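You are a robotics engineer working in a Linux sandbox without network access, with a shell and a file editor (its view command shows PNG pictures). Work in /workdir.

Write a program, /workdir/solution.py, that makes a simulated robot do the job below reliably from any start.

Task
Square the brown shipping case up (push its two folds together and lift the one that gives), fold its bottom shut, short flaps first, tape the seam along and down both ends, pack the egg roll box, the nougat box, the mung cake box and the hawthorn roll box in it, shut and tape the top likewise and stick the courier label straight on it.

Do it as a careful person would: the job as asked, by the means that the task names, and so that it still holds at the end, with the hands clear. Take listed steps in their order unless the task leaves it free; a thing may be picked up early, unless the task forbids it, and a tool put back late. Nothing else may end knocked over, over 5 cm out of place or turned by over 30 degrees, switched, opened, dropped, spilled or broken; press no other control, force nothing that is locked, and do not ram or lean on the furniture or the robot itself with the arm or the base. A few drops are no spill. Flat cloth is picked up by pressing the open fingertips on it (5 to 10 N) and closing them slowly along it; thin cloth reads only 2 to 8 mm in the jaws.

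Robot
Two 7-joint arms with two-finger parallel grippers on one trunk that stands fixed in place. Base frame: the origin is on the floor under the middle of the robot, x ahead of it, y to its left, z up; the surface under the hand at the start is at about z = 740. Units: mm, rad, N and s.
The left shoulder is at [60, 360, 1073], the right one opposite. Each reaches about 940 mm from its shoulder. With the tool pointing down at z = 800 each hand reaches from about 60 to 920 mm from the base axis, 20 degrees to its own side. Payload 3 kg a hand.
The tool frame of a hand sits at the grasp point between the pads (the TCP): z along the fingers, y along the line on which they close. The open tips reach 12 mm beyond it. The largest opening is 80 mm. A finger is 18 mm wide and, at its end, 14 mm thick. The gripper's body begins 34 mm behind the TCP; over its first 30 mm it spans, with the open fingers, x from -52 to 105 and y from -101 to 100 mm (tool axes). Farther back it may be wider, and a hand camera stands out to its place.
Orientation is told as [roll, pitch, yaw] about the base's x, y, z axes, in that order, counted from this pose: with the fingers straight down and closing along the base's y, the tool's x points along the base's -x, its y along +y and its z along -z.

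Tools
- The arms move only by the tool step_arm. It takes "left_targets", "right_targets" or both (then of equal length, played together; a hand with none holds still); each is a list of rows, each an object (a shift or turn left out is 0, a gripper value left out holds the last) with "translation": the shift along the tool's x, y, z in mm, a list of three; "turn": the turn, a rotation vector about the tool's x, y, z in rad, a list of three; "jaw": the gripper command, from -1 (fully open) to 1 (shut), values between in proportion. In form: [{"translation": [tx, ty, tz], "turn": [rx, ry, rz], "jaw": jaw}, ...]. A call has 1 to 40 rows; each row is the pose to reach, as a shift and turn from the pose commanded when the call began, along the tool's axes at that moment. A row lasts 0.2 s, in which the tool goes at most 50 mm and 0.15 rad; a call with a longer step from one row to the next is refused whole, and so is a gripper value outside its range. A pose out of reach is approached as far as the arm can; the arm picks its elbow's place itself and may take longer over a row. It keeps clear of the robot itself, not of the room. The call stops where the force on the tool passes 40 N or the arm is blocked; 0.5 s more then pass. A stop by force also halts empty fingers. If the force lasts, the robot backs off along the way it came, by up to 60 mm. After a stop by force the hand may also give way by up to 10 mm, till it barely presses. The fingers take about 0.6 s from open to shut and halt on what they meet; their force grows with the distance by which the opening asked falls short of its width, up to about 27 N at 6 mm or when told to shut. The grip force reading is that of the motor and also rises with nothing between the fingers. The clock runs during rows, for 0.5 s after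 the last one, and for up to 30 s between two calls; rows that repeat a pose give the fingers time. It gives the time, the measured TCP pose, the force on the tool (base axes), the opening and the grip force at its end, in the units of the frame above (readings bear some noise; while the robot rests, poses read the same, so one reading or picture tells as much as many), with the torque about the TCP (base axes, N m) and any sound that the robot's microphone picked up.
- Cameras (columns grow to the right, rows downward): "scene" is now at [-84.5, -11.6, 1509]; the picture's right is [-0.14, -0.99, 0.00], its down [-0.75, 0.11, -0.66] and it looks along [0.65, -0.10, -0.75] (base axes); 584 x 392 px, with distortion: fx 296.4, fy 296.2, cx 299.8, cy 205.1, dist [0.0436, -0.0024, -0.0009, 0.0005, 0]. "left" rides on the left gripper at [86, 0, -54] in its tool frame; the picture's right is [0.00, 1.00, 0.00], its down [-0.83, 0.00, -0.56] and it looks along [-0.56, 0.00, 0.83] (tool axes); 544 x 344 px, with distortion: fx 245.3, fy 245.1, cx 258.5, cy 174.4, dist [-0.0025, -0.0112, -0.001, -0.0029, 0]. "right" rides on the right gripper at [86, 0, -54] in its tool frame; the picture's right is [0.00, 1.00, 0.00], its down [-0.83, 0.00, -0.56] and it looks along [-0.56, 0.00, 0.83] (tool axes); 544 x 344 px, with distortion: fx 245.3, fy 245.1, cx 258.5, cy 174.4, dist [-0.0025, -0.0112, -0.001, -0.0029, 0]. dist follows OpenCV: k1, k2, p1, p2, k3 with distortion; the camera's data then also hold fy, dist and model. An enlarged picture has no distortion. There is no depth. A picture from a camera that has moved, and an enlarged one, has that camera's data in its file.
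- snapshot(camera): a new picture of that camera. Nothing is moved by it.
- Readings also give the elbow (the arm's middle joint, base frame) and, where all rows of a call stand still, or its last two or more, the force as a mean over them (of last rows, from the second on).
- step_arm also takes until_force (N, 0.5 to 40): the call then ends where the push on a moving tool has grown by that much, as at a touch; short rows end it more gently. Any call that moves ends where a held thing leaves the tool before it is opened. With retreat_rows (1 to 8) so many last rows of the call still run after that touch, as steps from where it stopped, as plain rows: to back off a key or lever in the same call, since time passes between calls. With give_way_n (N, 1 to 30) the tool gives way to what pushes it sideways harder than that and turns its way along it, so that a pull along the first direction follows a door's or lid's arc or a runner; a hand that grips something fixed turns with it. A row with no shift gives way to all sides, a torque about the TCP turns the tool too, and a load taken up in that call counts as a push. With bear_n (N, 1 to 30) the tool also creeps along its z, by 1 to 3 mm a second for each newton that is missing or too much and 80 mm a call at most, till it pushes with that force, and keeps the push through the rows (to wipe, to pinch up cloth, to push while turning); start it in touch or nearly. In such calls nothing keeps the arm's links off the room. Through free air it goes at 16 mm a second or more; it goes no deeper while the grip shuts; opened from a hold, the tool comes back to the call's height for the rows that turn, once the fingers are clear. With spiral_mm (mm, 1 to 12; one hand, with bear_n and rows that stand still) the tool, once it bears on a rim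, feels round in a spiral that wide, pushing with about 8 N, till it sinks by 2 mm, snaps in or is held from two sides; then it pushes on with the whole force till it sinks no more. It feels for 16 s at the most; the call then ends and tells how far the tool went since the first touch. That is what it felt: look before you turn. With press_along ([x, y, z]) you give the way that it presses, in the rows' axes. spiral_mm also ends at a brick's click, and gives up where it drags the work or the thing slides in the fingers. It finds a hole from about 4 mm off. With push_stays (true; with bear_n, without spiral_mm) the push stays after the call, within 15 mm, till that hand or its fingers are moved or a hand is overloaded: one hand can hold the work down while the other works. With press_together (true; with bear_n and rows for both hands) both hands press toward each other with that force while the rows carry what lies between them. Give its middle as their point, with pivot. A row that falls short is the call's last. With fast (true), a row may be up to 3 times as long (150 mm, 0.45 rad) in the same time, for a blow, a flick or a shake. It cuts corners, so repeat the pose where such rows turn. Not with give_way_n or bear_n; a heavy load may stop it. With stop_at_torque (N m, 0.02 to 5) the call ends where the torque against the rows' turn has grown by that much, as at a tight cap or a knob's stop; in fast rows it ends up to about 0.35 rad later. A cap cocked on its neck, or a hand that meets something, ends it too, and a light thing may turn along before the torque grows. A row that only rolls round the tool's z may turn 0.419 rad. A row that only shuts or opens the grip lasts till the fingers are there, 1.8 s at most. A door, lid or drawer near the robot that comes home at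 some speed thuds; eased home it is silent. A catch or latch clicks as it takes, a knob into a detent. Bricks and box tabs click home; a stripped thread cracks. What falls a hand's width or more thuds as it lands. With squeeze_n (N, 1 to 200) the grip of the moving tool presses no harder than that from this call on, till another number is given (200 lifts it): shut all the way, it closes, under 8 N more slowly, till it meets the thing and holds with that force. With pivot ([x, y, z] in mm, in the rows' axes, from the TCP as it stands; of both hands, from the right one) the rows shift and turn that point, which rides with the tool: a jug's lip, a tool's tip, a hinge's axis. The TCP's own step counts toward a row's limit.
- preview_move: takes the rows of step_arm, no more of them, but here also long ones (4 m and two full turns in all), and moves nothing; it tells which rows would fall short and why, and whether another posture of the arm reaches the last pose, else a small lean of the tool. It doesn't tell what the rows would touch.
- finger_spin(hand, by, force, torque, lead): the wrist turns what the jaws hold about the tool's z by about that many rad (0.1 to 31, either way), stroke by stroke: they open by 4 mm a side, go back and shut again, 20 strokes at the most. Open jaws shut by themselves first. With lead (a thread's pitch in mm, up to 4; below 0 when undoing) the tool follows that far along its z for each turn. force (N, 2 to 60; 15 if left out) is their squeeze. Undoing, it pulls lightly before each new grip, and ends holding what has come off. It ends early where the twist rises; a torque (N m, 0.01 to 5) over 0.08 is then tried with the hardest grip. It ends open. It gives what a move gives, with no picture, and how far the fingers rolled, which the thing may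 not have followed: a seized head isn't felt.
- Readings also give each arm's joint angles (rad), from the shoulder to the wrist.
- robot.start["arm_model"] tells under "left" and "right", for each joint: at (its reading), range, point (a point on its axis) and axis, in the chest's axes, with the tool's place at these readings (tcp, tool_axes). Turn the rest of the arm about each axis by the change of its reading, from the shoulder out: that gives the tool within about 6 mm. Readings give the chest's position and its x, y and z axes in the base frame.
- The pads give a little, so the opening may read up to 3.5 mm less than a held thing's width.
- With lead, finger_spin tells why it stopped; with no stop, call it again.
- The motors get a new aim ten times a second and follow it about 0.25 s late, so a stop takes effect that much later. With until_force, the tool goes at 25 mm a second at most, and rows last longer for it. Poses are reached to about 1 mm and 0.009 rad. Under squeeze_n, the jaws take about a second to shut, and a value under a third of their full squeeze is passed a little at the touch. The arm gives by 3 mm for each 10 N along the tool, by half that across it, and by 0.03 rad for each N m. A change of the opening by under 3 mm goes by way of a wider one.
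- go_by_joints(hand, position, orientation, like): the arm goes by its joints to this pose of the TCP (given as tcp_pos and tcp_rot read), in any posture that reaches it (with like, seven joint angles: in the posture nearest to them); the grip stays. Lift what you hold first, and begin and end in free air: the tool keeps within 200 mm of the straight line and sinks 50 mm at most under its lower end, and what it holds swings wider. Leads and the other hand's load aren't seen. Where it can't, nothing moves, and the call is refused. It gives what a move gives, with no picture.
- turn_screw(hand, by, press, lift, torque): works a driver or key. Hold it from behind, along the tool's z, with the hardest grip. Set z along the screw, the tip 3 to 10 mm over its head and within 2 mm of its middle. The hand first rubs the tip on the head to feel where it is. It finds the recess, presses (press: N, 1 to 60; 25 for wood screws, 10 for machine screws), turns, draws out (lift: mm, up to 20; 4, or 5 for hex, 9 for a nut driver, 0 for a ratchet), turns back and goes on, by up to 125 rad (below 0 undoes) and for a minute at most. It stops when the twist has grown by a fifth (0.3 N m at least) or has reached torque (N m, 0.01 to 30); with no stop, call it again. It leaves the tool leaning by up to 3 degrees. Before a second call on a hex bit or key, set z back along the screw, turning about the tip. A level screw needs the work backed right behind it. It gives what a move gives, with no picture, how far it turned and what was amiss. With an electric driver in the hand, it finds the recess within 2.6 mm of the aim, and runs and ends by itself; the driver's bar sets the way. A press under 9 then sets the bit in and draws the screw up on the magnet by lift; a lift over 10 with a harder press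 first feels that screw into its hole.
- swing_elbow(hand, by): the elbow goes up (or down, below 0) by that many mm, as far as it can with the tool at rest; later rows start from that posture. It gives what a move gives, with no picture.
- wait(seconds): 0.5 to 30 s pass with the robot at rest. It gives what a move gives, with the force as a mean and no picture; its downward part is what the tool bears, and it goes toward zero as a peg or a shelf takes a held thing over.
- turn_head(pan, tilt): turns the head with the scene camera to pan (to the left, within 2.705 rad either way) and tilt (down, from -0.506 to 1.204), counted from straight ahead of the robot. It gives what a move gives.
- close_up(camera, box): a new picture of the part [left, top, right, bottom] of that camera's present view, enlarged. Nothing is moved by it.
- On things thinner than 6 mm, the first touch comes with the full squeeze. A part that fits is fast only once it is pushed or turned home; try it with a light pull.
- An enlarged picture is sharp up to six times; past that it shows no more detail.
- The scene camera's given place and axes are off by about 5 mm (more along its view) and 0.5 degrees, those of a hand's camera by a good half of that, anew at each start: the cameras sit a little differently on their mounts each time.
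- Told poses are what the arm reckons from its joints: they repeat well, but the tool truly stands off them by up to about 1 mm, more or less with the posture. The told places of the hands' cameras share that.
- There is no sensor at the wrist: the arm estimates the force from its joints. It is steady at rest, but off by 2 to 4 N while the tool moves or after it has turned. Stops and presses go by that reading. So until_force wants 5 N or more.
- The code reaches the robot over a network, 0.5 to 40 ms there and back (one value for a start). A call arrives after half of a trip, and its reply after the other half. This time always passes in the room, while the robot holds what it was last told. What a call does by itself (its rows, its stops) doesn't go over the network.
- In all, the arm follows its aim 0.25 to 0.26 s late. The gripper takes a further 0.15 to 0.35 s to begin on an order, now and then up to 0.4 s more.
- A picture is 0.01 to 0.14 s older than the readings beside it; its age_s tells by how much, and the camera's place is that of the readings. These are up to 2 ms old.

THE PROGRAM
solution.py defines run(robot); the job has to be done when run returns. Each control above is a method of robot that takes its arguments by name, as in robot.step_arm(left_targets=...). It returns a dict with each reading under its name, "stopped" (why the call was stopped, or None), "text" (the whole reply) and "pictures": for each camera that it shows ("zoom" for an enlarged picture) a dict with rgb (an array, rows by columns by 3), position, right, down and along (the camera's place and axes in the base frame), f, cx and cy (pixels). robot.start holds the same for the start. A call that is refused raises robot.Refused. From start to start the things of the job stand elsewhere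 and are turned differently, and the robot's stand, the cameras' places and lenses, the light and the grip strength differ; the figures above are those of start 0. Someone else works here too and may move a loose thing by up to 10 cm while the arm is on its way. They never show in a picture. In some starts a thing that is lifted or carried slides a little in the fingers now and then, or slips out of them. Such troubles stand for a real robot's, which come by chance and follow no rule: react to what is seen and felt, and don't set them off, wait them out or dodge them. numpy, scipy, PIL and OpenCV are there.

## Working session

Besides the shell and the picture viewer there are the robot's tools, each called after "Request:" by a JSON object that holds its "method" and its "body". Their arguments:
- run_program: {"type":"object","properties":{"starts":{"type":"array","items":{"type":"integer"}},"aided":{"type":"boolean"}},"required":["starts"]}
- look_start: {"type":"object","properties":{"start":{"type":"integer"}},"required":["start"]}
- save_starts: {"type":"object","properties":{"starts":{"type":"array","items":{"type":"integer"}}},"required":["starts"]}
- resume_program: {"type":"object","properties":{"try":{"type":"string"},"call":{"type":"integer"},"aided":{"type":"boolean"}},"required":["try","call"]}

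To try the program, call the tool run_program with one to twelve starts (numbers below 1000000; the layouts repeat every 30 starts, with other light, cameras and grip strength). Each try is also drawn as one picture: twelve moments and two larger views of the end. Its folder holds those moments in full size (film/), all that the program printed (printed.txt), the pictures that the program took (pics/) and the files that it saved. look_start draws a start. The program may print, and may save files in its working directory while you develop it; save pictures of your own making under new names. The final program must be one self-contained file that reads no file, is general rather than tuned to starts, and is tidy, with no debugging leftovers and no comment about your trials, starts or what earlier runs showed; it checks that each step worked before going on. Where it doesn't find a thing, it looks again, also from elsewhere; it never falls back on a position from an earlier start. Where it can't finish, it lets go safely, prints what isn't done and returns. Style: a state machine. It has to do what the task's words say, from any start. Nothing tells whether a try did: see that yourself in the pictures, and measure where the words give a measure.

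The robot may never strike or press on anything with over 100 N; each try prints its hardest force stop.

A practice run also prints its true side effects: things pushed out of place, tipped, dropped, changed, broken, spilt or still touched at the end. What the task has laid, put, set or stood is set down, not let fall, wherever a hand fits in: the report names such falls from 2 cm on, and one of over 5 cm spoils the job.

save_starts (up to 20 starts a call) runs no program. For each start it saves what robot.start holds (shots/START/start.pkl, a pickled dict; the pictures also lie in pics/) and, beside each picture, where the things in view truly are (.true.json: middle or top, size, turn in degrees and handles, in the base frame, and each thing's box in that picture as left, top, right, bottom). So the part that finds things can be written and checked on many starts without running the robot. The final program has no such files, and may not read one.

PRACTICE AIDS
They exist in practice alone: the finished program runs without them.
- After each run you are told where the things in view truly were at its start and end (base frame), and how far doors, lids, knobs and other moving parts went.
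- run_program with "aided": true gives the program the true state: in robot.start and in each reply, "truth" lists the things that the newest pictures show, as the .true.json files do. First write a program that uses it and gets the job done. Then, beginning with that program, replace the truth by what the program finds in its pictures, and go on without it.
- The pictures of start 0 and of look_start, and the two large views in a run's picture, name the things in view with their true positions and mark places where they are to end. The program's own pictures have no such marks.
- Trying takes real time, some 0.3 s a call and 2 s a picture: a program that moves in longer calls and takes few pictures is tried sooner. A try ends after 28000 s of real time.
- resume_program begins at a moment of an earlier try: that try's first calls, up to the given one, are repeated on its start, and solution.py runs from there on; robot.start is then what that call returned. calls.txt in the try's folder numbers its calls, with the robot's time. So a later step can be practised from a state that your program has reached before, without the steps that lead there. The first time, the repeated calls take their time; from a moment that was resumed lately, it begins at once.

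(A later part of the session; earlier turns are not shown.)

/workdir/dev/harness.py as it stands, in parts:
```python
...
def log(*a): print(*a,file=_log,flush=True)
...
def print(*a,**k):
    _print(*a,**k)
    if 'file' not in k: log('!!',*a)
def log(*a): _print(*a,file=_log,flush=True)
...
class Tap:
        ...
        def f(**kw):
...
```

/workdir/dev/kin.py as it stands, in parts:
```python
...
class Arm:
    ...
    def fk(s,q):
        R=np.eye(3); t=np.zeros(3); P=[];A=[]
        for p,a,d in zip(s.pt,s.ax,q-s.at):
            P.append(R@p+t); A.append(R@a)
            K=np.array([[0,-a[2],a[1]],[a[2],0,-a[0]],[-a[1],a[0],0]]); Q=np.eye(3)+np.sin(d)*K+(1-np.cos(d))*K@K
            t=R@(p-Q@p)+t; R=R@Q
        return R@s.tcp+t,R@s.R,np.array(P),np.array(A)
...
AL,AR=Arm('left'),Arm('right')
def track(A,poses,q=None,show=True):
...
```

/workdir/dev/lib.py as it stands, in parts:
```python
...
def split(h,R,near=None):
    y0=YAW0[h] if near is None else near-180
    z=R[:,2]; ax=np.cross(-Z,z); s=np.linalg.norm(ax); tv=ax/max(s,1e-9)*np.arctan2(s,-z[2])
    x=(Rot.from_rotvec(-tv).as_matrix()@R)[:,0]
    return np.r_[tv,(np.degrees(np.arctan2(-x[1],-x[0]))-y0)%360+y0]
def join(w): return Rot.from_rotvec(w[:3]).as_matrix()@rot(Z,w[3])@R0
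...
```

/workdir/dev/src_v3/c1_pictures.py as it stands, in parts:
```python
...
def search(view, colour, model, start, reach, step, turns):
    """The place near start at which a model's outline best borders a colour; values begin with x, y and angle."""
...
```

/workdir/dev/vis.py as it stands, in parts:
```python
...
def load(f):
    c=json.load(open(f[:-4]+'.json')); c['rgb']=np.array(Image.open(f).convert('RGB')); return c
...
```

```bash
cd /workdir && python3 - <<'E'
import pickle,glob,re,numpy as np
np.set_printoptions(precision=2,suppress=True,linewidth=220)
for run in ('071','073'):
  for d in sorted(glob.glob(f'runs/{run}_start*')):
    L=open(d+'/log.txt').read().split('\n')
    for i,l in enumerate(L):
        m=re.match(r'(\d+) tape R\[ ?(619|620|621)\.',l)
        if m and re.search(r'q\[-0\.[012] ',l):
            n=int(m.group(1)); ref='REFUSED' in L[i+1]
            fs=[f for f in sorted(glob.glob(d+'/d*.pkl')) if int(f.split('/')[-1][1:4])<n]
            r=pickle.load(open(fs[-1],'rb'))['reading']
            print(d[5:].ljust(12),n,'X' if ref else ' ',np.array(r['left_tcp_pos']).round(),np.array(r['left_joint angles']),np.array(r['left_elbow']).round())
E
```

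```text
071_start1   126   [ 452. -195.  933.] [ 0.63  0.5   0.41  1.85 -0.86  0.72  1.53] [ 217.  205. 1314.]
071_start1   310   [ 451. -201.  859.] [ 0.92  0.61  0.08  1.84 -0.79  0.54  1.52] [ 206.  160. 1286.]
071_start1   350   [ 449. -201.  859.] [ 0.48  0.7   0.58  1.8  -1.15  0.74  1.69] [ 266.  200. 1269.]
071_start10  117   [ 451. -195.  934.] [ 0.63  0.5   0.42  1.85 -0.86  0.72  1.53] [ 216.  206. 1315.]
071_start10  191   [ 451. -195.  934.] [ 0.47  0.55  0.6   1.84 -0.97  0.8   1.59] [ 236.  217. 1308.]
071_start10  381   [ 456. -193.  860.] [ 0.9   0.6   0.09  1.85 -0.8   0.55  1.55] [ 208.  163. 1287.]
071_start10  421   [ 453. -193.  860.] [ 0.46  0.7   0.59  1.82 -1.16  0.74  1.7 ] [ 268.  205. 1271.]
071_start11  126   [ 451. -194.  934.] [ 0.63  0.5   0.41  1.85 -0.87  0.72  1.52] [ 216.  206. 1315.]
071_start11  315   [ 451. -197.  860.] [ 0.91  0.6   0.08  1.85 -0.8   0.53  1.53] [ 206.  162. 1288.]
071_start2   117   [ 451. -195.  934.] [ 0.63  0.5   0.41  1.86 -0.87  0.72  1.52] [ 216.  206. 1315.]
071_start3   127   [ 451. -195.  934.] [ 0.62  0.5   0.42  1.85 -0.87  0.72  1.52] [ 216.  206. 1315.]
071_start3   310   [ 455. -186.  860.] [ 0.9   0.58  0.07  1.88 -0.8   0.52  1.51] [ 207.  167. 1292.]
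071_start5   117   [ 451. -194.  934.] [ 0.62  0.49  0.42  1.86 -0.87  0.72  1.54] [ 216.  207. 1315.]
071_start5   300   [ 457. -187.  860.] [ 0.89  0.59  0.08  1.87 -0.81  0.53  1.52] [ 208.  167. 1291.]
071_start5   340   [ 452. -187.  859.] [ 0.47  0.67  0.56  1.85 -1.15  0.7   1.67] [ 263.  206. 1277.]
071_start6   126   [ 451. -195.  934.] [ 0.62  0.5   0.42  1.85 -0.87  0.73  1.53] [ 217.  206. 1314.]
071_start6   218   [ 460. -194.  933.] [ 0.47  0.56  0.6   1.82 -0.97  0.81  1.59] [ 239.  216. 1305.]
073_start10  124   [ 451. -195.  934.] [ 0.63  0.5   0.41  1.85 -0.87  0.72  1.52] [ 216.  205. 1315.]
073_start10  322   [ 450. -203.  860.] [ 0.92  0.61  0.07  1.84 -0.79  0.54  1.52] [ 205.  159. 1286.]
073_start12  124   [ 452. -195.  934.] [ 0.63  0.5   0.41  1.86 -0.87  0.72  1.52] [ 216.  206. 1315.]
073_start12  320   [ 446. -202.  860.] [ 0.92  0.6   0.08  1.85 -0.8   0.54  1.53] [ 204.  160. 1287.]
073_start12  407   [ 447. -203.  860.] [ 0.49  0.7   0.59  1.8  -1.15  0.74  1.69] [ 266.  199. 1269.]
073_start13  124 X [ 450. -194.  933.] [ 0.62  0.5   0.42  1.86 -0.87  0.73  1.53] [ 216.  206. 1315.]
073_start13  171   [ 443. -193.  933.] [ 0.5   0.51  0.56  1.88 -0.95  0.73  1.51] [ 227.  218. 1315.]
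073_start13  366   [ 453. -192.  860.] [ 0.92  0.59  0.06  1.87 -0.8   0.52  1.52] [ 204.  163. 1290.]
073_start14  124   [ 450. -195.  934.] [ 0.63  0.49  0.41  1.86 -0.86  0.72  1.52] [ 215.  206. 1315.]
073_start14  320   [ 453. -194.  860.] [ 0.9   0.59  0.08  1.86 -0.8   0.54  1.53] [ 206.  163. 1289.]
073_start15  133   [ 451. -195.  934.] [ 0.64  0.49  0.41  1.86 -0.86  0.72  1.52] [ 215.  206. 1316.]
073_start15  229   [ 452. -196.  934.] [ 0.48  0.55  0.59  1.83 -0.97  0.79  1.58] [ 236.  216. 1308.]
073_start15  300 X [ 455. -197.  934.] [ 0.49  0.55  0.58  1.82 -0.96  0.8   1.58] [ 236.  215. 1306.]
073_start15  347   [ 455. -197.  934.] [ 0.48  0.55  0.59  1.82 -0.97  0.81  1.59] [ 237.  215. 1306.]
073_start16  133   [ 451. -194.  934.] [ 0.62  0.5   0.42  1.86 -0.86  0.72  1.52] [ 216.  206. 1315.]
073_start16  332   [ 453. -197.  859.] [ 0.91  0.6   0.07  1.85 -0.79  0.53  1.52] [ 206.  162. 1287.]
073_start17  124 X [ 453. -195.  934.] [ 0.62  0.5   0.42  1.85 -0.87  0.73  1.53] [ 217.  205. 1314.]
073_start17  171   [ 446. -195.  934.] [ 0.5   0.52  0.56  1.86 -0.95  0.75  1.54] [ 229.  217. 1313.]
073_start17  369   [ 454. -190.  860.] [ 0.89  0.59  0.09  1.87 -0.8   0.53  1.53] [ 208.  166. 1290.]
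073_start17  457   [ 455. -192.  860.] [ 0.46  0.7   0.6   1.82 -1.17  0.74  1.71] [ 269.  206. 1271.]
073_start2   124 X [ 451. -195.  934.] [ 0.63  0.49  0.41  1.86 -0.87  0.72  1.52] [ 216.  206. 1315.]
073_start2   181   [ 451. -195.  934.] [ 0.46  0.55  0.62  1.84 -0.98  0.8   1.59] [ 238.  219. 1307.]
073_start2   409   [ 452. -191.  860.] [ 0.89  0.59  0.09  1.87 -0.81  0.54  1.54] [ 207.  166. 1290.]
073_start3   134   [ 451. -195.  934.] [ 0.63  0.5   0.42  1.85 -0.86  0.73  1.52] [ 216.  206. 1315.]
073_start3   328 X [ 455. -189.  860.] [ 0.9   0.59  0.07  1.87 -0.8   0.52  1.52] [ 206.  166. 1291.]
073_start6   124   [ 451. -195.  934.] [ 0.63  0.5   0.41  1.85 -0.86  0.72  1.52] [ 216.  205. 1315.]
073_start6   349   [ 449. -202.  859.] [ 0.91  0.61  0.09  1.84 -0.79  0.55  1.53] [ 206.  160. 1286.]
```

```bash
cd /workdir && cat dev/kin.py | head -70
```

```text
import numpy as np,pickle
from scipy.spatial.transform import Rotation as Rot
_s=pickle.load(open('/workdir/shots/0/start.pkl','rb')); AM=_s['arm_model']; CH=np.array(_s['chest position'])
class Arm:
    def __init__(s,h):
        m=AM[h]; s.at=np.array(m['at']); s.lo,s.hi=np.array(m['range']).T
        s.pt=np.array(m['point'])+CH; s.ax=np.array(m['axis']); s.ax/=np.linalg.norm(s.ax,axis=1)[:,None]
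        s.tcp=np.array(m['tcp'])+CH; s.R=Rot.from_matrix(np.array(m['tool_axes']).T).as_matrix()
    def fk(s,q):
        R=np.eye(3); t=np.zeros(3); P=[];A=[]
        for p,a,d in zip(s.pt,s.ax,q-s.at):
            P.append(R@p+t); A.append(R@a)
            K=np.array([[0,-a[2],a[1]],[a[2],0,-a[0]],[-a[1],a[0],0]]); Q=np.eye(3)+np.sin(d)*K+(1-np.cos(d))*K@K
            t=R@(p-Q@p)+t; R=R@Q
        return R@s.tcp+t,R@s.R,np.array(P),np.array(A)
    def ik(s,p,R,q,n=60,m=.05):
        q=np.array(q,float)
        for i in range(n):
            x,Q,P,A=s.fk(q); e=np.r_[(p-x)/300,Rot.from_matrix(R@Q.T).as_rotvec()]
            if np.abs(e).max()<1e-3: return q,True
            J=np.r_[np.cross(A,x-P).T/300,A.T]
            for _ in range(3):
                d=J.T@np.linalg.solve(J@J.T+1e-3*np.eye(6),e); d*=min(1,.4/np.abs(d).max())
                bad=((q+d>s.hi-m)&(d>0))|((q+d<s.lo+m)&(d<0))
                if not bad.any(): break
                J[:,bad]=0
            q=np.clip(q+d,s.lo+m,s.hi-m)
        return q,False
    def sols(s,p,R,n=30,seed=0):
        r=np.random.default_rng(seed); out=[]
        for i in range(n):
            q,ok=s.ik(np.array(p,float),R,r.uniform(s.lo,s.hi)*[.6,.6,.6,1,.8,1,1])
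            if ok: out.append(q)
        return out
    def margin(s,q): return np.minimum(q-s.lo,s.hi-q).min()

Z=np.array([0,0,1.]); X=np.array([1.,0,0]); Y=np.array([0,1.,0]); rad=np.radians
np.set_printoptions(precision=2,suppress=True,linewidth=200)
def unit(v): v=np.asarray(v,float); return v/np.linalg.norm(v)
def rot(axis,deg): return Rot.from_rotvec(unit(axis)*rad(deg)).as_matrix()
def frame(z,x):
    z=unit(z); x=np.asarray(x,float); x=unit(x-z*(x@z)); return np.c_[x,np.cross(z,x),z]
AL,AR=Arm('left'),Arm('right')
def track(A,poses,q=None,show=True):
    q=A.at.copy() if q is None else np.array(q,float); x,Q,_,_=A.fk(q); out=[]
    for p,R in poses:
        p=np.array(p,float); rv=Rot.from_matrix(Q.T@R).as_rotvec(); n=int(max(1,np.linalg.norm(p-x)/25,np.linalg.norm(rv)/.1)); good=True
        for k in range(1,n+1):
            q,ok=A.ik(x+(p-x)*k/n,Q@Rot.from_rotvec(rv*k/n).as_matrix(),q); good&=ok
        x,Q=p,R; out.append(q); P=A.fk(q)[2]
        if show: print('ok ' if good else 'end' if ok else 'BAD',q,'m%.2f'%A.margin(q),'elbow',P[3].round(),'wrist',P[5].round())
    return out
```

```bash
cd /workdir && g(){ sed 's/ q\[[^]]*\]//g; s/\[ /[/g' runs/073_start$1/log.txt | awk -v a=$2 -v b=$3 '($1+0>=a && $1+0<=b) || (/^!!/ && p) {print; p=1; next} {p=0}' | cut -c1-150; }; g 15 136 185
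```

```text
136 MOVED red tape gun [498.0, -626.0, 789.0] -12.0 -> [571.0, 30.0, 1068.0] 150.0 tilt 100
136 SEE handle  [-10.5 -13.8] trueNone [] {'name': 'red tape gun', 'centre': [571.0, 30.0, 1068.0], 'size': [307.0, 125.0, 58.0], 'yaw': 150.0, 'tilt'
137 roll R[545.1 -28.1 1047.8] F[4. 5. -2.] g22.0 Tb341 
138 roll R[541.3 -33.7 1047.8] F[4. 5. -2.] g22.0 Tb462 
139 roll R[540.6 -34.9 1048.3] F[4. 6. -1.] g22.0 Tb416 
140 roll R[540.1 -36.3 1048.2] F[4. 5. -2.] g22.0 Tb420 
141 roll R[538.6 -37.9 1047.7] F[5. 7. -2.] g22.0 Tb701 
142 roll R[538.6 -39. 1047.6] F[5. 7. -2.] g22.0 Tb890 
143 roll R[537.9 -39.8 1048.3] F[6. 8. -1.] g22.0 Tb1044 
144 roll R[537.3 -41.4 1048.4] F[6. 9. -2.] g22.0 Tb960 
145 roll R[536.6 -42.7 1048.8] F[7. 8. -2.] g22.0 Tb984 
146 roll R[535.6 -43.7 1048.4] F[7. 9. -1.] g22.2 Tb1140 rip
147 roll R[533.9 -46.3 1094.6] F[5. 6. -2.] g22.5 Tb811 rip, rip
148 roll R[518.7 -73.5 1113.7] F[5. 5. -2.] g22.0 Tb394 
149 roll R[518.4 -73.3 1112.1] F[4. 5. -2.] g22.0 Tb333 
150 roll R[518.4 -73.4 1111.1] F[5. 5. -2.] g22.0 Tb271 
151 roll R[518.7 -73.1 1110.5] F[5. 6. 1.] g22.0 Tb364 rip
152 roll R[518.5 -73. 1110.4] F[5. 6. 5.] g22.0 Tb338 
153 roll R[518.4 -73. 1110. ] F[4. 5. 7.] g22.0 Tb434 
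154 roll R[493.1 -118.4 1110.2] F[5. 7. 9.] g22.0 Tb659 rip, rip
155 lay_tape L[413.3 -138.4 937.5] F[-0. -2. 0.] g80.0 
156 lay_tape L[413.2 -138.3 933.9] F[-1. -0. 12.] g80.0 
157 roll R[418.2 -250.8 1110.2] F[5. 6. 9.] g22.0 Tb480 rip, rip, rip, rip
158 roll R[340.2 -389. 1026. ] F[3. 4. -2.] g22.0 Tb107 
159 roll R[342. -385.8 1025.7] F[3. 4. -4.] g22.0 Tb196 
160 roll R[342.8 -384.7 1025.4] F[2. 2. -2.] g22.0 Tb8 
161 roll R[343.6 -383.4 1025.8] F[2. 1. -2.] g22.0 Tb-218 
162 roll R[344.6 -381.8 1026. ] F[2. 1. -2.] g22.2 Tb-164 
163 roll R[345.1 -380.6 1025.4] F[2. 2. -3.] g22.5 Tb-55 
164 roll R[345.1 -380.5 991.7] F[2. 3. -2.] g22.8 Tb-52 
165 roll R[353.5 -366.3 1008.8] F[2. 4. -2.] g22.8 Tb43 
166 roll R[360.1 -353.1 1020.2] F[4. 4. -3.] g22.8 Tb287 
167 roll R[367.9 -340.3 1029.4] F[4. 4. -3.] g22.8 Tb312 
168 roll R[374.9 -327.7 1036.9] F[4. 3. -2.] g22.5 Tb365 snap
169 roll R[362.9 -348.7 1131.2] F[3. 5. -2.] g22.0 Tb265 
170 take_back R[362.9 -348.7 1131.2] F[3. 5. -2.] g22.0 
171 left_off L[309.4 -79.7 1028.8] F[1. -2. 0.] g80.0 
172 rest L[419.6 340.1 1040.2] F[-1. -2. 1.] g80.0 
173 rest L[420.1 339.9 1040.3] F[0. 0. 1.] g80.0 
174 take_back R[573.1 -12.2 1099.8] F[2. 2. -4.] g22.0 
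175 take_back R[459.9 -635.1 1019.4] F[1. 1. -3.] g22.0 
176 put_gun R[460. -634.9 1019.3] F[1. 0. -4.] g22.0 
177 put_gun R[459.7 -634.8 1018.9] F[0. -0. -4.] g22.0 
178 MOVED red tape gun [571.0, 30.0, 1068.0] 150.0 -> [498.0, -625.0, 1011.0] -12.0 tilt 11
178 SEE handle  [-12.2 -11.8] trueNone [] {'name': 'red tape gun', 'centre': [498.0, -625.0, 1011.0], 'size': [307.0, 125.0, 58.0], 'yaw': -12.0, 'til
179 put_gun R[459.7 -634.8 789.2] F[0. -2. -3.] g22.0 
180 put_gun R[460. -635. 769.9] F[-1. 1. -1.] g22.0 
181 put_gun R[459.7 -635. 769.3] F[-1. 1. 0.] g60.0 
182 put_gun R[459.1 -635. 869.1] F[-0. 2. -1.] g60.0 
183 rest R[430.1 -479.3 1039.9] F[2. 1. -0.] g80.0 
184 rest R[430.1 -480.2 1039.8] F[-1. 2. -0.] g80.0 
185 MOVED red tape gun [498.0, -625.0, 1011.0] -12.0 -> [500.0, -626.0, 769.0] -12.0 tilt 0
185 SEE standing_case  [471.6 -160.4] -120.2 flaps=[96.5 90. 90. 80.8] err[1.8 -0.1 -0.2] [0.8] z866.0 bBf=90 btf=1 bw=93 fBf=90 rBf=90 rtf=-0 rw=87
```

```bash
cd /workdir && cat > dev/f.sh <<'E'
# g RUN START A B : log lines
g(){ sed 's/ q\[[^]]*\]//g; s/\[ /[/g' runs/$1_start$2/log.txt | awk -v a=$3 -v b=$4 '($1+0>=a && $1+0<=b) || (/^!!/ && p) {print; p=1; next} {p=0}' | cut -c1-${5:-130}; }
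E
. dev/f.sh; g 073 15 186 196; echo; grep -E "SEE (handle|end_is|seam)|^!! S" runs/073_start15/log.txt | cut -c1-60; ls runs/073_start15/*end_is* runs/073_start15/*seam*; cat dev/pm.py
```

```text
186 SEE seam_is_taped  True trueNone [] 
187 end_is_taped L[547.8 12.6 1012.7] F[-0. -4. 1.] g80.0 
189 rest L[419.7 340.4 1039.9] F[-2. -1. 0.] g80.0 
190 rest L[419.7 340.1 1040. ] F[-1. -2. 0.] g80.0 
190 SEE end_is_taped  True trueNone [] 
191 end_is_taped R[394.1 -333.4 1013.1] F[-3. 2. -1.] g80.0 
193 rest R[429.9 -480.4 1040.4] F[0. 3. -1.] g80.0 
194 rest R[429.9 -480.1 1040.2] F[-1. 3. -0.] g80.0 
194 SEE end_is_taped  False trueNone [] 
!! Setback while taping the bottom: the tape does not run down the right end.
195 rest R[429.9 -480.1 1040.3] F[-0. 3. -0.] g80.0 
196 rest R[429.9 -480.1 1040.2] F[-0. 3. 0.] g80.0 

16 SEE handle  [ -1.8 -11.7] trueNone [] {'name': 'red tape 
18 SEE handle  [ -1.7 -11.7] trueNone [] {'name': 'red tape 
21 SEE handle  [ -1.6 -11.7] trueNone [] {'name': 'red tape 
129 SEE handle  [ -1.5 -11.9] trueNone [] {'name': 'red tape
131 SEE handle  [ -1.7 -11.6] trueNone [] {'name': 'red tape
136 SEE handle  [-10.5 -13.8] trueNone [] {'name': 'red tape
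178 SEE handle  [-12.2 -11.8] trueNone [] {'name': 'red tape
186 SEE seam_is_taped  True trueNone [] 
190 SEE end_is_taped  True trueNone [] 
194 SEE end_is_taped  False trueNone [] 
!! Setback while taping the bottom: the tape does not run do
225 SEE handle  [ -1.5 -12.4] trueNone [] {'name': 'red tape
227 SEE handle  [ -1.6 -12.2] trueNone [] {'name': 'red tape
232 SEE handle  [ 6.4 -48.1] trueNone [] {'name': 'red tape 
!! Setback while taping the bottom: the tape did not take.
259 SEE handle  [ 2.5 -42.2] trueNone [] {'name': 'red tape 
296 SEE handle  [ -1.6 -12.4] trueNone [] {'name': 'red tape
298 SEE handle  [ -1.7 -12. ] trueNone [] {'name': 'red tape
!! Setback while taping the bottom: the right arm finds no w
305 SEE handle  [ -2.8 -11.7] trueNone [] {'name': 'red tape
343 SEE handle  [ -1.4 -12.1] trueNone [] {'name': 'red tape
345 SEE handle  [ -1.6 -11.9] trueNone [] {'name': 'red tape
350 SEE handle  [ -8.4 -14.6] trueNone [] {'name': 'red tape
394 SEE handle  [-10.9 -11.1] trueNone [] {'name': 'red tape
402 SEE seam_is_taped  True trueNone [] 
406 SEE end_is_taped  True trueNone [] 
410 SEE end_is_taped  False trueNone [] 
!! Setback while taping the bottom: the tape does not run do
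424 SEE handle  [ -1.5 -12.4] trueNone [] {'name': 'red tape
426 SEE handle  [ -1.5 -12.3] trueNone [] {'name': 'red tape
429 SEE handle  [ -2.3 -11.8] trueNone [] {'name': 'red tape
runs/073_start15/d186_seam_is_taped_zoom.pkl
runs/073_start15/d188_end_is_taped_left.pkl
runs/073_start15/d192_end_is_taped_right.pkl
runs/073_start15/d402_seam_is_taped_zoom.pkl
runs/073_start15/d404_end_is_taped_left.pkl
runs/073_start15/d408_end_is_taped_right.pkl
import sys,pickle,numpy as np,cv2
from PIL import Image
cols=int(sys.argv[1]); sc=float(sys.argv[2]); ims=[]
for f in sys.argv[3:]:
    a=pickle.load(open(f,'rb'))['pic']['rgb']; im=np.zeros((392,584,3),'u1'); k=min(584/a.shape[1],392/a.shape[0],1); b=cv2.resize(a,None,fx=k,fy=k); im[:b.shape[0],:b.shape[1]]=b
    cv2.putText(im,f.split('start')[-1][:-4]+str(a.shape[:2]),(2,14),0,.5,(255,255,0)); ims.append(cv2.resize(im,None,fx=sc,fy=sc,interpolation=cv2.INTER_AREA))
while len(ims)%cols: ims.append(ims[0]*0)
Image.fromarray(np.vstack([np.hstack(ims[i:i+cols]) for i in range(0,len(ims),cols)])).save('/tmp/a.png')
```

```bash
cd /workdir && python3 dev/pm.py 2 1 runs/073_start15/d188* runs/073_start15/d192* runs/073_start15/d408* $(ls runs/073_start14/*end_is_taped_right* | head -1)
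```

```text
(no output)
```

View /tmp/a.png

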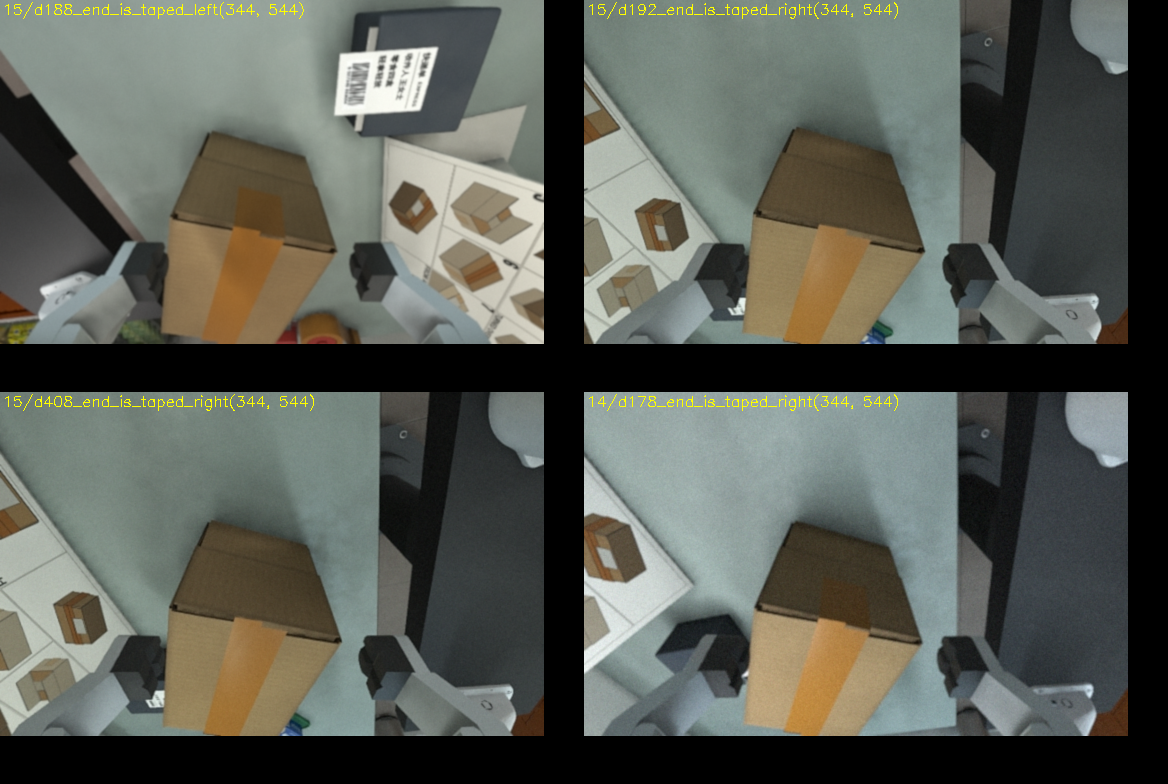

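```bash
cd /workdir && python3 dev/pm.py 3 0.7 runs/073_start15/d131* runs/073_start15/d136* runs/073_start15/d178* runs/073_start15/d232* runs/073_start15/d259* runs/073_start15/d350*; python3 - <<'E'
import pickle,glob,numpy as np
from scipy.spatial.transform import Rotation
np.set_printoptions(precision=1,suppress=True)
for d in sorted(glob.glob('runs/073_start*')):
    out=[]
    for f in sorted(glob.glob(d+'/d*handle*')):
        x=pickle.load(open(f,'rb')); r=x['reading']
        t=[t for t in x['truth'] if t['name']=='red tape gun']
        ax=Rotation.from_euler('xyz',r['right_tcp_rot']).as_matrix()@np.diag([-1,1,-1]); p=np.array(r['right_tcp_pos'])
        if t and p[2]>1050:
            c=(np.array(t[0]['centre'])-p)@ax; h=(np.array(t[0]['handles'][0])-p)@ax
            out.append(f"{f.split('/')[-1][1:4]} c{c} h{h}")
    print(d[9:],r['right_finger_force'],' | '.join(out))
E
```

```text
start10 31.5 127 c[-34.7  17.8   3. ] h[59.4  0.  -3.7] | 325 c[-34.8  17.2   0.7] h[59.2  0.6  0.5]
start12 24.1 127 c[-34.6  17.5   1.2] h[58.5 -0.  -0.2] | 323 c[-34.8  17.3   1. ] h[58.2 -0.   0.4] | 410 c[-35.1  17.2   0.6] h[58.   0.1 -0.2]
start13 26.0 129 c[-34.3  16.9   0.4] h[59.2 -0.2  0.2] | 174 c[-35.   17.    0.9] h[59. -0.  1.] | 369 c[-33.1  17.6  -0.1] h[59.9 -0.  -0.6]
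start14 26.8 127 c[-34.7  17.2   0.8] h[59.4  0.5 -0.4] | 323 c[-35.5  17.1   0.7] h[58.5  0.4 -0.7]
start15 22.0 136 c[-33.5  16.5   6.8] h[58.5 -0.4 -9.7] | 232 c[-31.4  16.9  11.9] h[ 57.5  -0.8 -18.2] | 305 c[-34.9  18.    1.1] h[59.6  0.4 -1.1] | 350 c[-32.8  17.    5.5] h[60.2 -0.6 -8.6]
start16 26.3 136 c[-31.2  17.4   0.7] h[62.8 -0.3 -0.7] | 335 c[-31.5  16.9   0.9] h[61.5 -0.3 -0. ]
start17 24.8 129 c[-35.2  18.1   0.3] h[58.1  0.1 -0.8] | 174 c[-34.   17.6   1.5] h[60.1  0.5  0.5] | 372 c[-33.1  17.2   1.1] h[59.9  0.4  0.3] | 460 c[-34.   18.    1.1] h[60.   0.4  0.6]
start2 36.4 129 c[-35.2  17.8   1. ] h[59.  -0.6  0.5] | 184 c[-36.   16.9   0. ] h[57.1 -0.2  0.1] | 412 c[-34.8  17.    0.4] h[58.2 -0.3  0.2]
start3 42.0 137 c[-34.3  17.7   0.9] h[58.7 -0.2  0.3] | 334 c[-35.   17.7   0.5] h[59.   0.2 -0. ]
start6 22.6 127 c[-31.7  16.9   0.4] h[61.3  0.  -1. ] | 352 c[-32.9  17.    0.8] h[60.1  0.1 -0.5]
```

View /tmp/a.png

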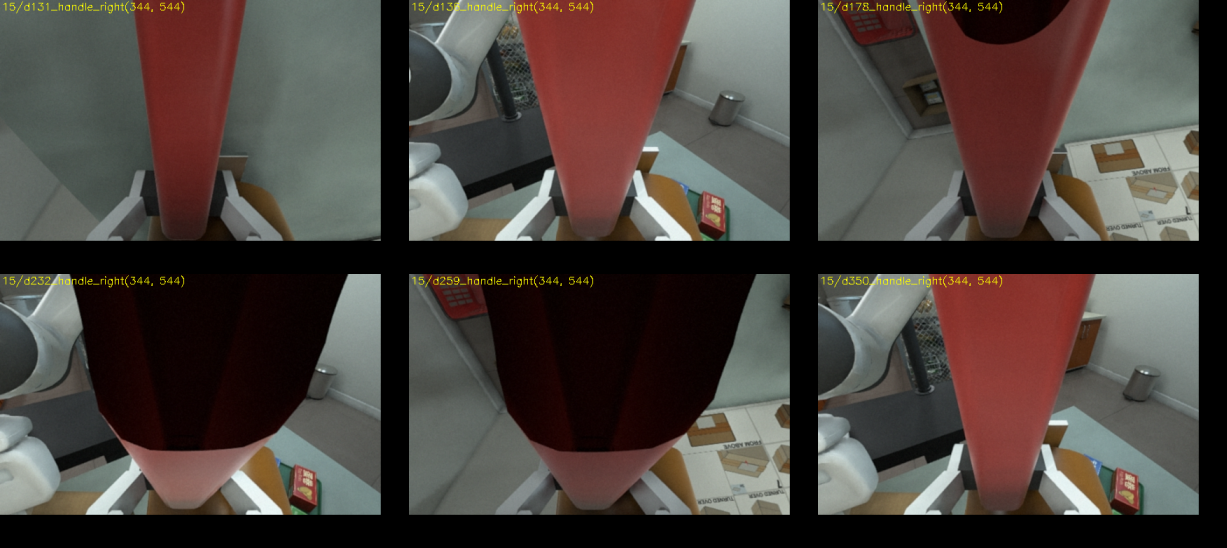

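```bash
cd /workdir && python3 - <<'E'
import re,glob
for d in sorted(glob.glob('runs/073_start*')):
    L=[re.sub(r' q\[[^]]*\]','',l).replace('[ ','[') for l in open(d+'/log.txt').read().split('\n')]
    seq=[];out=[]
    for l in L:
        m=re.match(r'(\d+) roll R\[(\S+) (\S+) (\S+) ?\] F\[(\S+) (\S+) (\S+) ?\] g(\S+) Tb(\S+) ?(.*)',l)
        if m: seq.append(m.groups())
        elif seq and 'lay_tape' not in l: out.append(seq); seq=[]
    for seq in out:
        k=[i for i,s in enumerate(seq) if float(s[2])<-340]
        if not k: continue
        snd=lambda s:''.join(w[0] for w in s[9].replace(',',' ').split())
        print(d[9:].ljust(8),seq[0][0],' '.join(f"{int(s[8])//10}{'/'+s[7][1:] if float(s[7])>22.05 else ''}{snd(s)}{'v' if i and float(s[3])<float(seq[k[0]+i-1][3])-20 else ''}" for i,s in enumerate(seq[k[0]:])))
E
```

```text
start10  128 3/2.1r -41/2.1 -49/2.1r -47/2.3rv -22/2.3 -8/2.3s 14/2.1
start10  326 12/2.1 -18/2.1 -45/2.1r -36/2.1rrv -1/2.1 -7/2.1 -32/2.1s -1/2.1
start12  128 -22/2.1 -22/2.1 -42/2.1 -51/2.1r -58/2.4 -62/2.4rv -11/2.4 -16/2.4s -17/2.1
start12  324 -27/2.1 -40/2.1 -55/2.1 -64/2.1r -58/2.4r -42/2.4rv -5/2.4 -4/2.4 -10/2.4 -2/2.4 -43/2.4 -72/2.4 -10/2.1
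start12  411 -10/2.1 -11/2.1 -45/2.1 -57/2.1 -42/2.1v -40/2.1 -10/2.1 -25/2.1s -6/2.1
start13  175 -35/2.1 -65/2.1r -86/2.1 -99/2.2rrv -49/2.2 -63/2.2 -55/2.2s -47/2.2
start13  370 -40/2.1 -50/2.1r -74/2.1 -97/2.1 -77/2.3rrsrv -64/2.3sr -27/2.3s
start14  128 -31/2.1 -54/2.1 -78/2.1r -72/2.1rrv -29/2.1 -10/2.1 -44/2.1s -20/2.1
start14  324 -33 -34 -67 -77/2.1r -71/2.1rv -45/2.1r -30/2.1 -57/2.1s -25/2.1
start15  137 10 19 0 -22 -17/2.2 -6/2.5 -6/2.8v 4/2.8 28/2.8 31/2.8 36/2.5s 26
start15  351 30 20 22 -4 2 -7/2.5 -10/2.5v 31/2.5 33/2.5 41/2.5 37/2.5 -8/2.5s 40
start16  137 -44/2.1 -63/2.1 -79/2.1r -88/2.4r -85/2.4rv -51/2.4 -43/2.4s -36
start16  336 -55 -69 -98 -96/2.1r -109/2.4 -115/2.4rsrv -73/2.4 -57/2.4 -76/2.4s -39
start17  175 -22/2.2 -55/2.2 -72/2.2r -57/2.2rrv -49/2.2 -38/2.2 -47/2.2s -18/2.2
start17  373 -29 -24 -62 -73r -79/2.2 -64/2.2rrv -40/2.2 -38/2.2 -52/2.2 -32/2.2 -42/2.2 -85/2.5 -44/2.2s
start17  461 -19 -32/2.2 -55/2.2v -17/2.2 -32 -24 -22 -30s -17
start2   185 -24 -63r -80 -92rrv -53 -42 -44s -2
start2   413 -31 -65 -87r -74rrv -43 -46 -54s -20
start3   138 -11 -53r -65 -68rrv -35 -52s -12
start3   335 -5 -39 -59r -58rrv -21 -22 -47s 2
start6   128 19 -20 -37r 2/2.4rrv 5/2.4 35/2.4 15/2.4s 10/2.4
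start6   353 23 23 7 -16/2.4r -20/2.4rrsrv 36/2.4 35/2.4 24/2.4s 20/2.4
```

```bash
cd /workdir && awk '($1+0>=345 && $1+0<=372)' runs/073_start12/log.txt | sed 's/\[ /[/g' | cut -c1-150; python3 - <<'E'
from PIL import Image
import numpy as np,glob,cv2
rows=[]
for side in ('left','right'):
    ims=[]
    for s in (2,3,6,10,12,13,14,16,17):
        a=np.array(Image.open(glob.glob(f'/workdir/runs/073_start{s}/v*ends_{side}.png')[0]))[0:130,200:370][::-1,::-1].copy()
        a=(255*(a/255)**.7).astype('u1'); cv2.putText(a,str(s),(2,12),0,.45,(255,255,0)); ims.append(a)
    rows.append(np.hstack(ims))
Image.fromarray(np.vstack(rows)).save('/tmp/a.png')
E
```

```text
345 roll R[327.6 -388.9 952.3] F[2. 2. 5.] g22.1 q[-1.7 1.4 1.3 2.2 -0.2 2. 0.2] Tb-269 
346 roll R[329.5 -385.5 952.3] F[1. 2. 4.] g22.1 q[-1.7 1.4 1.3 2.2 -0.2 2. 0.2] Tb-397 
347 roll R[329.8 -384.6 951.9] F[2. -1. 2.] g22.1 q[-1.7 1.4 1.3 2.2 -0.2 2. 0.2] Tb-541 
348 roll R[330.8 -383.7 952.3] F[1. -1. 3.] g22.1 q[-1.7 1.4 1.3 2.2 -0.2 2. 0.2] Tb-632 rip
349 roll R[331.8 -382.3 951.3] F[-0. 0. 4.] g22.4 q[-1.7 1.4 1.3 2.2 -0.2 2. 0.2] Tb-573 rip
350 roll R[332.1 -382.6 918. ] F[0. -1. 6.] g22.4 q[-1.6 1.4 1.2 2.2 -0.2 2. 0.2] Tb-415 rip
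351 roll R[340.2 -368.1 934.9] F[1. 3. 3.] g22.4 q[-1.6 1.4 1.3 2.2 -0.2 2. 0.3] Tb-48 
352 roll R[348.4 -354.9 945.8] F[3. 4. 4.] g22.4 q[-1.5 1.3 1.3 2.2 -0.1 1.9 0.4] Tb-39 
353 roll R[356.4 -342.9 955.4] F[3. 5. 4.] g22.4 q[-1.5 1.3 1.3 2.2 -0.1 1.9 0.5] Tb-94 
354 roll R[363.3 -330.7 962.9] F[4. 4. 2.] g22.4 q[-1.5 1.2 1.3 2.2 -0. 1.9 0.5] Tb-20 
355 roll R[370.7 -319.1 970. ] F[-0. 1. 6.] g22.4 q[-1.4 1.2 1.3 2.2 0. 1.9 0.6] Tb-421 
356 roll R[378.3 -305.8 975.4] F[-2. -2. 12.] g22.4 q[-1.4 1.1 1.3 2.2 0. 1.9 0.7] Tb-719 
357 roll R[350.9 -351.5 1057.5] F[4. 5. 3.] g22.1 q[-1.6 1.1 1.5 2.2 0.1 2. 0.7] Tb-92 
358 take_back R[350.6 -351.4 1090.7] F[4. 4. 1.] g22.1 q[-1.7 1.1 1.5 2.2 0.2 2. 0.7] snap
359 left_off L[307.8 -80.3 955. ] F[-0. 1. 0.] g79.9 q[1. -0. 0. 2.6 -1.1 0.3 1.5] 
360 rest L[419.7 339.7 1039.8] F[1. 0. 1.] g79.9 q[0.7 -0.7 -0.7 2.7 -0.4 1.1 0.4] 
361 rest L[420.5 340. 1039.8] F[0. 0. 1.] g79.9 q[0. -0.5 0. 2.7 0. 1. 0. ] 
362 take_back R[582.5 -69.2 1096.3] F[3. 1. -3.] g22.1 q[-0.5 0.3 1.2 1.8 -0.3 1.2 1.3] 
363 take_back R[460.2 -635.3 1018.9] F[4. 1. -2.] g22.1 q[-1.2 -0.1 0.6 2.4 0.1 0.9 -0.5] 
364 put_gun R[459.6 -635.4 1019.1] F[2. 0. -4.] g21.8 q[-1.2 -0.1 0.6 2.4 0.1 0.9 -0.5] 
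365 put_gun R[459.7 -635.4 1019. ] F[2. 2. -4.] g21.8 q[-1.2 -0.1 0.6 2.4 0.1 0.9 -0.5] 
366 MOVED red tape gun [580.0, 16.0, 1067.0] 132.0 -> [499.0, -626.0, 1018.0] -12.0 tilt 1
366 SEE handle  [-2.9 -11.2] trueNone [] {'name': 'red tape gun', 'centre': [499.0, -626.0, 1018.0], 'size': [307.0, 125.0, 58.0], 'yaw': -12.0, 'tilt
367 put_gun R[460.3 -635.5 788.8] F[-0. 0. -3.] g22.1 q[-1.1 0.4 0.4 2.4 -0.5 0.3 -0. ] 
368 put_gun R[460.5 -635.5 769.1] F[1. 0. -3.] g22.1 q[-1.1 0.5 0.4 2.4 -0.5 0.3 -0. ] 
369 put_gun R[460.4 -635.5 769.1] F[1. 1. 0.] g59.8 q[-1.1 0.5 0.4 2.4 -0.5 0.3 -0. ] 
370 put_gun R[459.3 -635.9 868.6] F[2. 1. -0.] g59.8 q[-1.2 0.2 0.6 2.5 -0.2 0.5 -0.2] 
371 rest R[429.9 -479.8 1040.4] F[0. -2. 2.] g79.9 q[-1. -0.6 0.7 2.6 0.4 1. -0.6] 
372 rest R[430.2 -480.2 1040.2] F[0. 0. 2.] g79.9 q[-0.3 -0.5 0. 2.6 0. 1. -0.3] 
```

View /tmp/a.png

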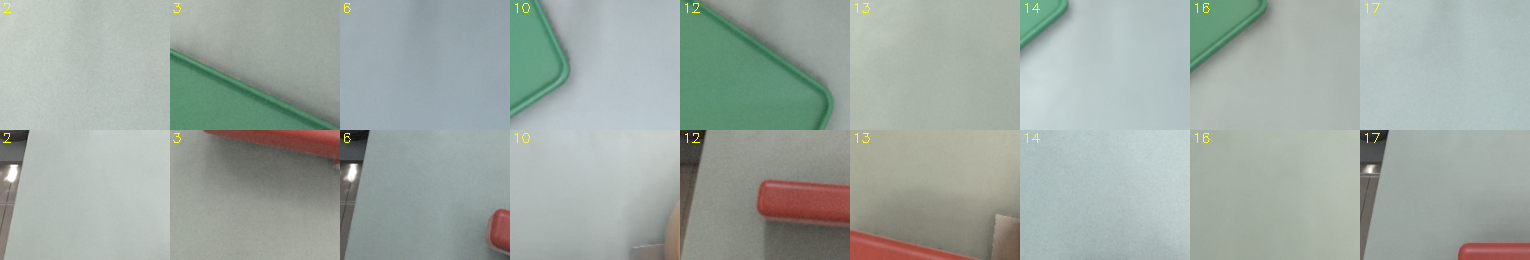

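```bash
cd /workdir && cat > dev/ends.py <<'E'
import sys,glob,cv2,numpy as np
from PIL import Image
run=sys.argv[1]; rows=[]
ds=sorted(glob.glob(f'/workdir/runs/{run}_start*'),key=lambda d:int(d.split('start')[1]))
for side in ('left','right'):
    ims=[]
    for d in ds:
        f=glob.glob(d+f'/v*ends_{side}.png')
        if not f: continue
        a=np.array(Image.open(f[0]))[::-1,::-1][0:125,200:370].copy()
        a=(255*(a/255)**.7).astype('u1'); cv2.putText(a,d.split('start')[1],(2,12),0,.45,(255,255,0)); ims.append(a)
    rows.append(np.hstack(ims))
Image.fromarray(np.vstack(rows)).save('/tmp/a.png')
E
python3 dev/ends.py 073; cp /tmp/a.png /tmp/b.png; ls runs/073_start12/d3[789]*; python3 dev/pm.py 2 0.8 runs/073_start12/d373* runs/073_start12/d375* $(ls runs/073_start12/*end_is_taped_right* | tail -1) $(ls runs/073_start17/*end_is_taped_right* | tail -1)
```

```text
runs/073_start12/d377_gun_zoom.pkl
runs/073_start12/d378_standing_case_zoom.pkl
runs/073_start12/d391_held_case_right.pkl
runs/073_start12/d394_gun_zoom.pkl
runs/073_start12/d397_gun_right.pkl
runs/073_start12/d399_gun_right.pklTraceback (most recent call last):
  File "/workdir/dev/pm.py", line 5, in <module>
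    a=pickle.load(open(f,'rb'))['pic']['rgb']; im=np.zeros((392,584,3),'u1'); k=min(584/a.shape[1],392/a.shape[0],1); b=cv2.resize(a,None,fx=k,fy=k); im[:b.shape[0],:b.shape[1]]=b
                  ~~~~^^^^^^^^
FileNotFoundError: [Errno 2] No such file or directory: 'runs/073_start12/d373*'
```

View /tmp/b.png

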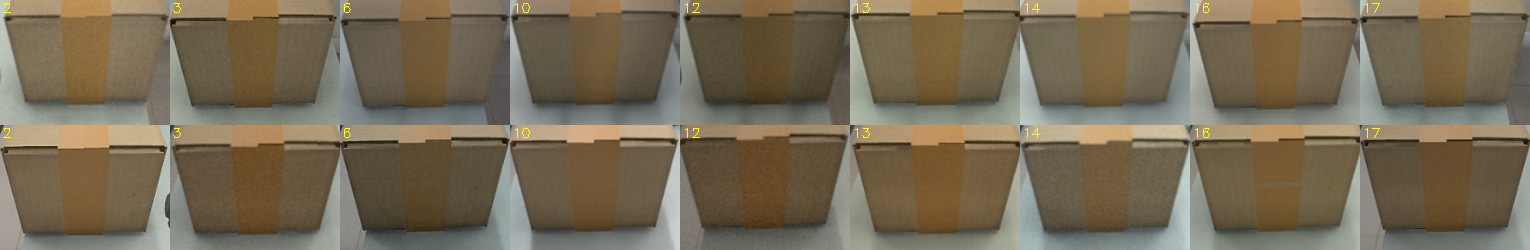

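```bash
cd /workdir && python3 dev/pm.py 2 1 runs/073_start12/d378* runs/073_start12/d391* $(ls runs/073_start17/*standing_case* | awk -F'/d' '$2+0>415' | head -1) $(ls runs/073_start17/*held_case* | tail -1)
```

```text
(no output)
```

View /tmp/a.png

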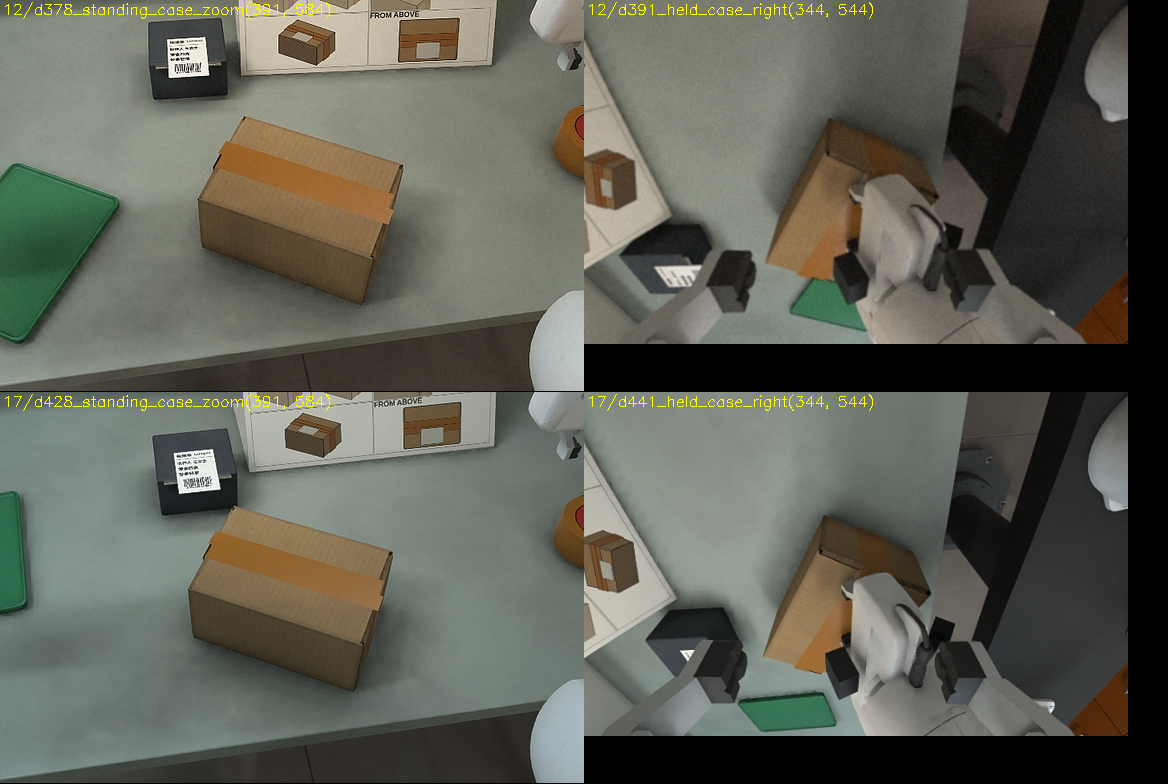

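```bash
cd /workdir && cat > /tmp/k.py <<'E'
import sys; sys.path.insert(0,'dev')
from kin import *
import kin
src=''.join(open(f'src/{n}.py').read() for n in ('a_base','b_things','d_moves')); G={}; exec(src,G)
print(AR.lo,AR.hi)
A=np.array([-0.1,0,0.2,2,0,1.1,0.62]);B=np.array([-1.24,0.87,1.71,1.93,-0.87,1.44,1.22])
for k in np.linspace(0,1,5):
    x,Q,P,_=AR.fk(A+(B-A)*k); print(k,x.round(),P[3].round(),Q[:,2])
for rim in (177,103.7):
    case=G['Place']([468,-160],-120,rim=rim)
    print(rim); track(AR,[G['gun_pose'](case,a,h,l) for a,h,l in ((100,10,10),(120,0,58),(120,-48,58),(120,-48,70),(120,-14,70),(120,-48,80))],[-1.2,1.2,1.4,2.0,-.2,1.9,.8])
E
python3 /tmp/k.py; awk '($1+0>=340 && $1+0<=345)' runs/073_start12/log.txt | cut -c1-150
```

```text
[-2.86 -1.73 -2.86  0.1  -2.86 -0.58 -3.65] [2.86 1.73 2.86 3.04 2.86 3.12 2.08]
0.0 [ 620. -304. 1101.] [ 142. -352. 1389.] [ 0.04  0.   -1.  ]
0.25 [ 604. -286. 1001.] [ 203. -369. 1367.] [-0.18 -0.12 -0.98]
0.5 [ 589. -267.  957.] [ 240. -417. 1339.] [-0.27 -0.15 -0.95]
0.75 [ 597. -260.  984.] [ 245. -483. 1312.] [-0.21 -0.09 -0.97]
1.0 [ 620. -299. 1083.] [ 213. -555. 1285.] [ 0.  0. -1.]
177
ok  [-1.28  1.13  1.5   2.07  0.28  1.89  1.12] m0.60 elbow [ 220. -613. 1202.] wrist [ 556. -422. 1131.]
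ok  [-1.68  1.51  1.49  2.22 -0.05  2.07  0.45] m0.22 elbow [ 108. -683. 1087.] wrist [ 478. -557. 1049.]
ok  [-1.66  1.54  1.41  2.21 -0.15  2.07  0.39] m0.19 elbow [ 112. -682. 1069.] wrist [ 478. -556. 1006.]
ok  [-1.72  1.65  1.37  2.19 -0.25  2.13  0.21] m0.08 elbow [  94. -682. 1032.] wrist [ 467. -576.  973.]
ok  [-1.73  1.62  1.43  2.21 -0.18  2.13  0.25] m0.11 elbow [  91. -684. 1045.] wrist [ 467. -576. 1004.]
ok  [-1.73  1.62  1.32  2.17 -0.31  2.14 -0.04] m0.10 elbow [  90. -683. 1035.] wrist [ 461. -586.  952.]
103.7
ok  [-1.24  1.2   1.38  2.08  0.15  1.84  1.04] m0.53 elbow [ 235. -617. 1174.] wrist [ 557. -420. 1064.]
ok  [-1.65  1.52  1.35  2.19 -0.2   2.05  0.33] m0.21 elbow [ 117. -682. 1071.] wrist [ 479. -555.  986.]
ok  [-1.62  1.56  1.27  2.16 -0.29  2.04  0.27] m0.17 elbow [ 124. -680. 1052.] wrist [ 479. -554.  943.]
ok  [-1.67  1.66  1.24  2.13 -0.39  2.11  0.08] m0.07 elbow [ 106. -679. 1020.] wrist [ 468. -574.  911.]
ok  [-1.69  1.63  1.3   2.16 -0.32  2.11  0.12] m0.10 elbow [ 101. -682. 1033.] wrist [ 468. -574.  942.]
ok  [-1.67  1.63  1.18  2.1  -0.44  2.11 -0.18] m0.10 elbow [ 106. -680. 1023.] wrist [ 463. -583.  890.]
340 roll R[ 517.7 -81.8 1035.9] F[ 4. 6. 11.] g21.8 q[-0.7 1.4 1.4 1.7 0.2 1.7 1.2] Tb-2 
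341 roll R[ 490. -126.7 1036.1] F[ 3. 8. 13.] g21.8 q[-0.9 1.3 1.4 1.8 0.2 1.7 1.1] Tb85 rip, rip
342 lay_tape L[ 409.4 -142.9 863.6] F[1. 0. 0.] g79.9 q[ 1. 0.4 -0.1 2.1 -1.4 0.1 1.7] 
343 lay_tape L[ 409.6 -143.6 859.9] F[0. 2. 9.] g79.9 q[ 1. 0.5 -0.1 2.1 -1.4 0.1 1.7] 
344 roll R[ 411. -254.1 1036.1] F[ 5. 7. 16.] g22.1 q[-1.3 1.2 1.4 2.1 0.1 1.8 1.1] Tb75 rip, rip, rip, rip
345 roll R[ 327.6 -388.9 952.3] F[2. 2. 5.] g22.1 q[-1.7 1.4 1.3 2.2 -0.2 2. 0.2] Tb-269 
```

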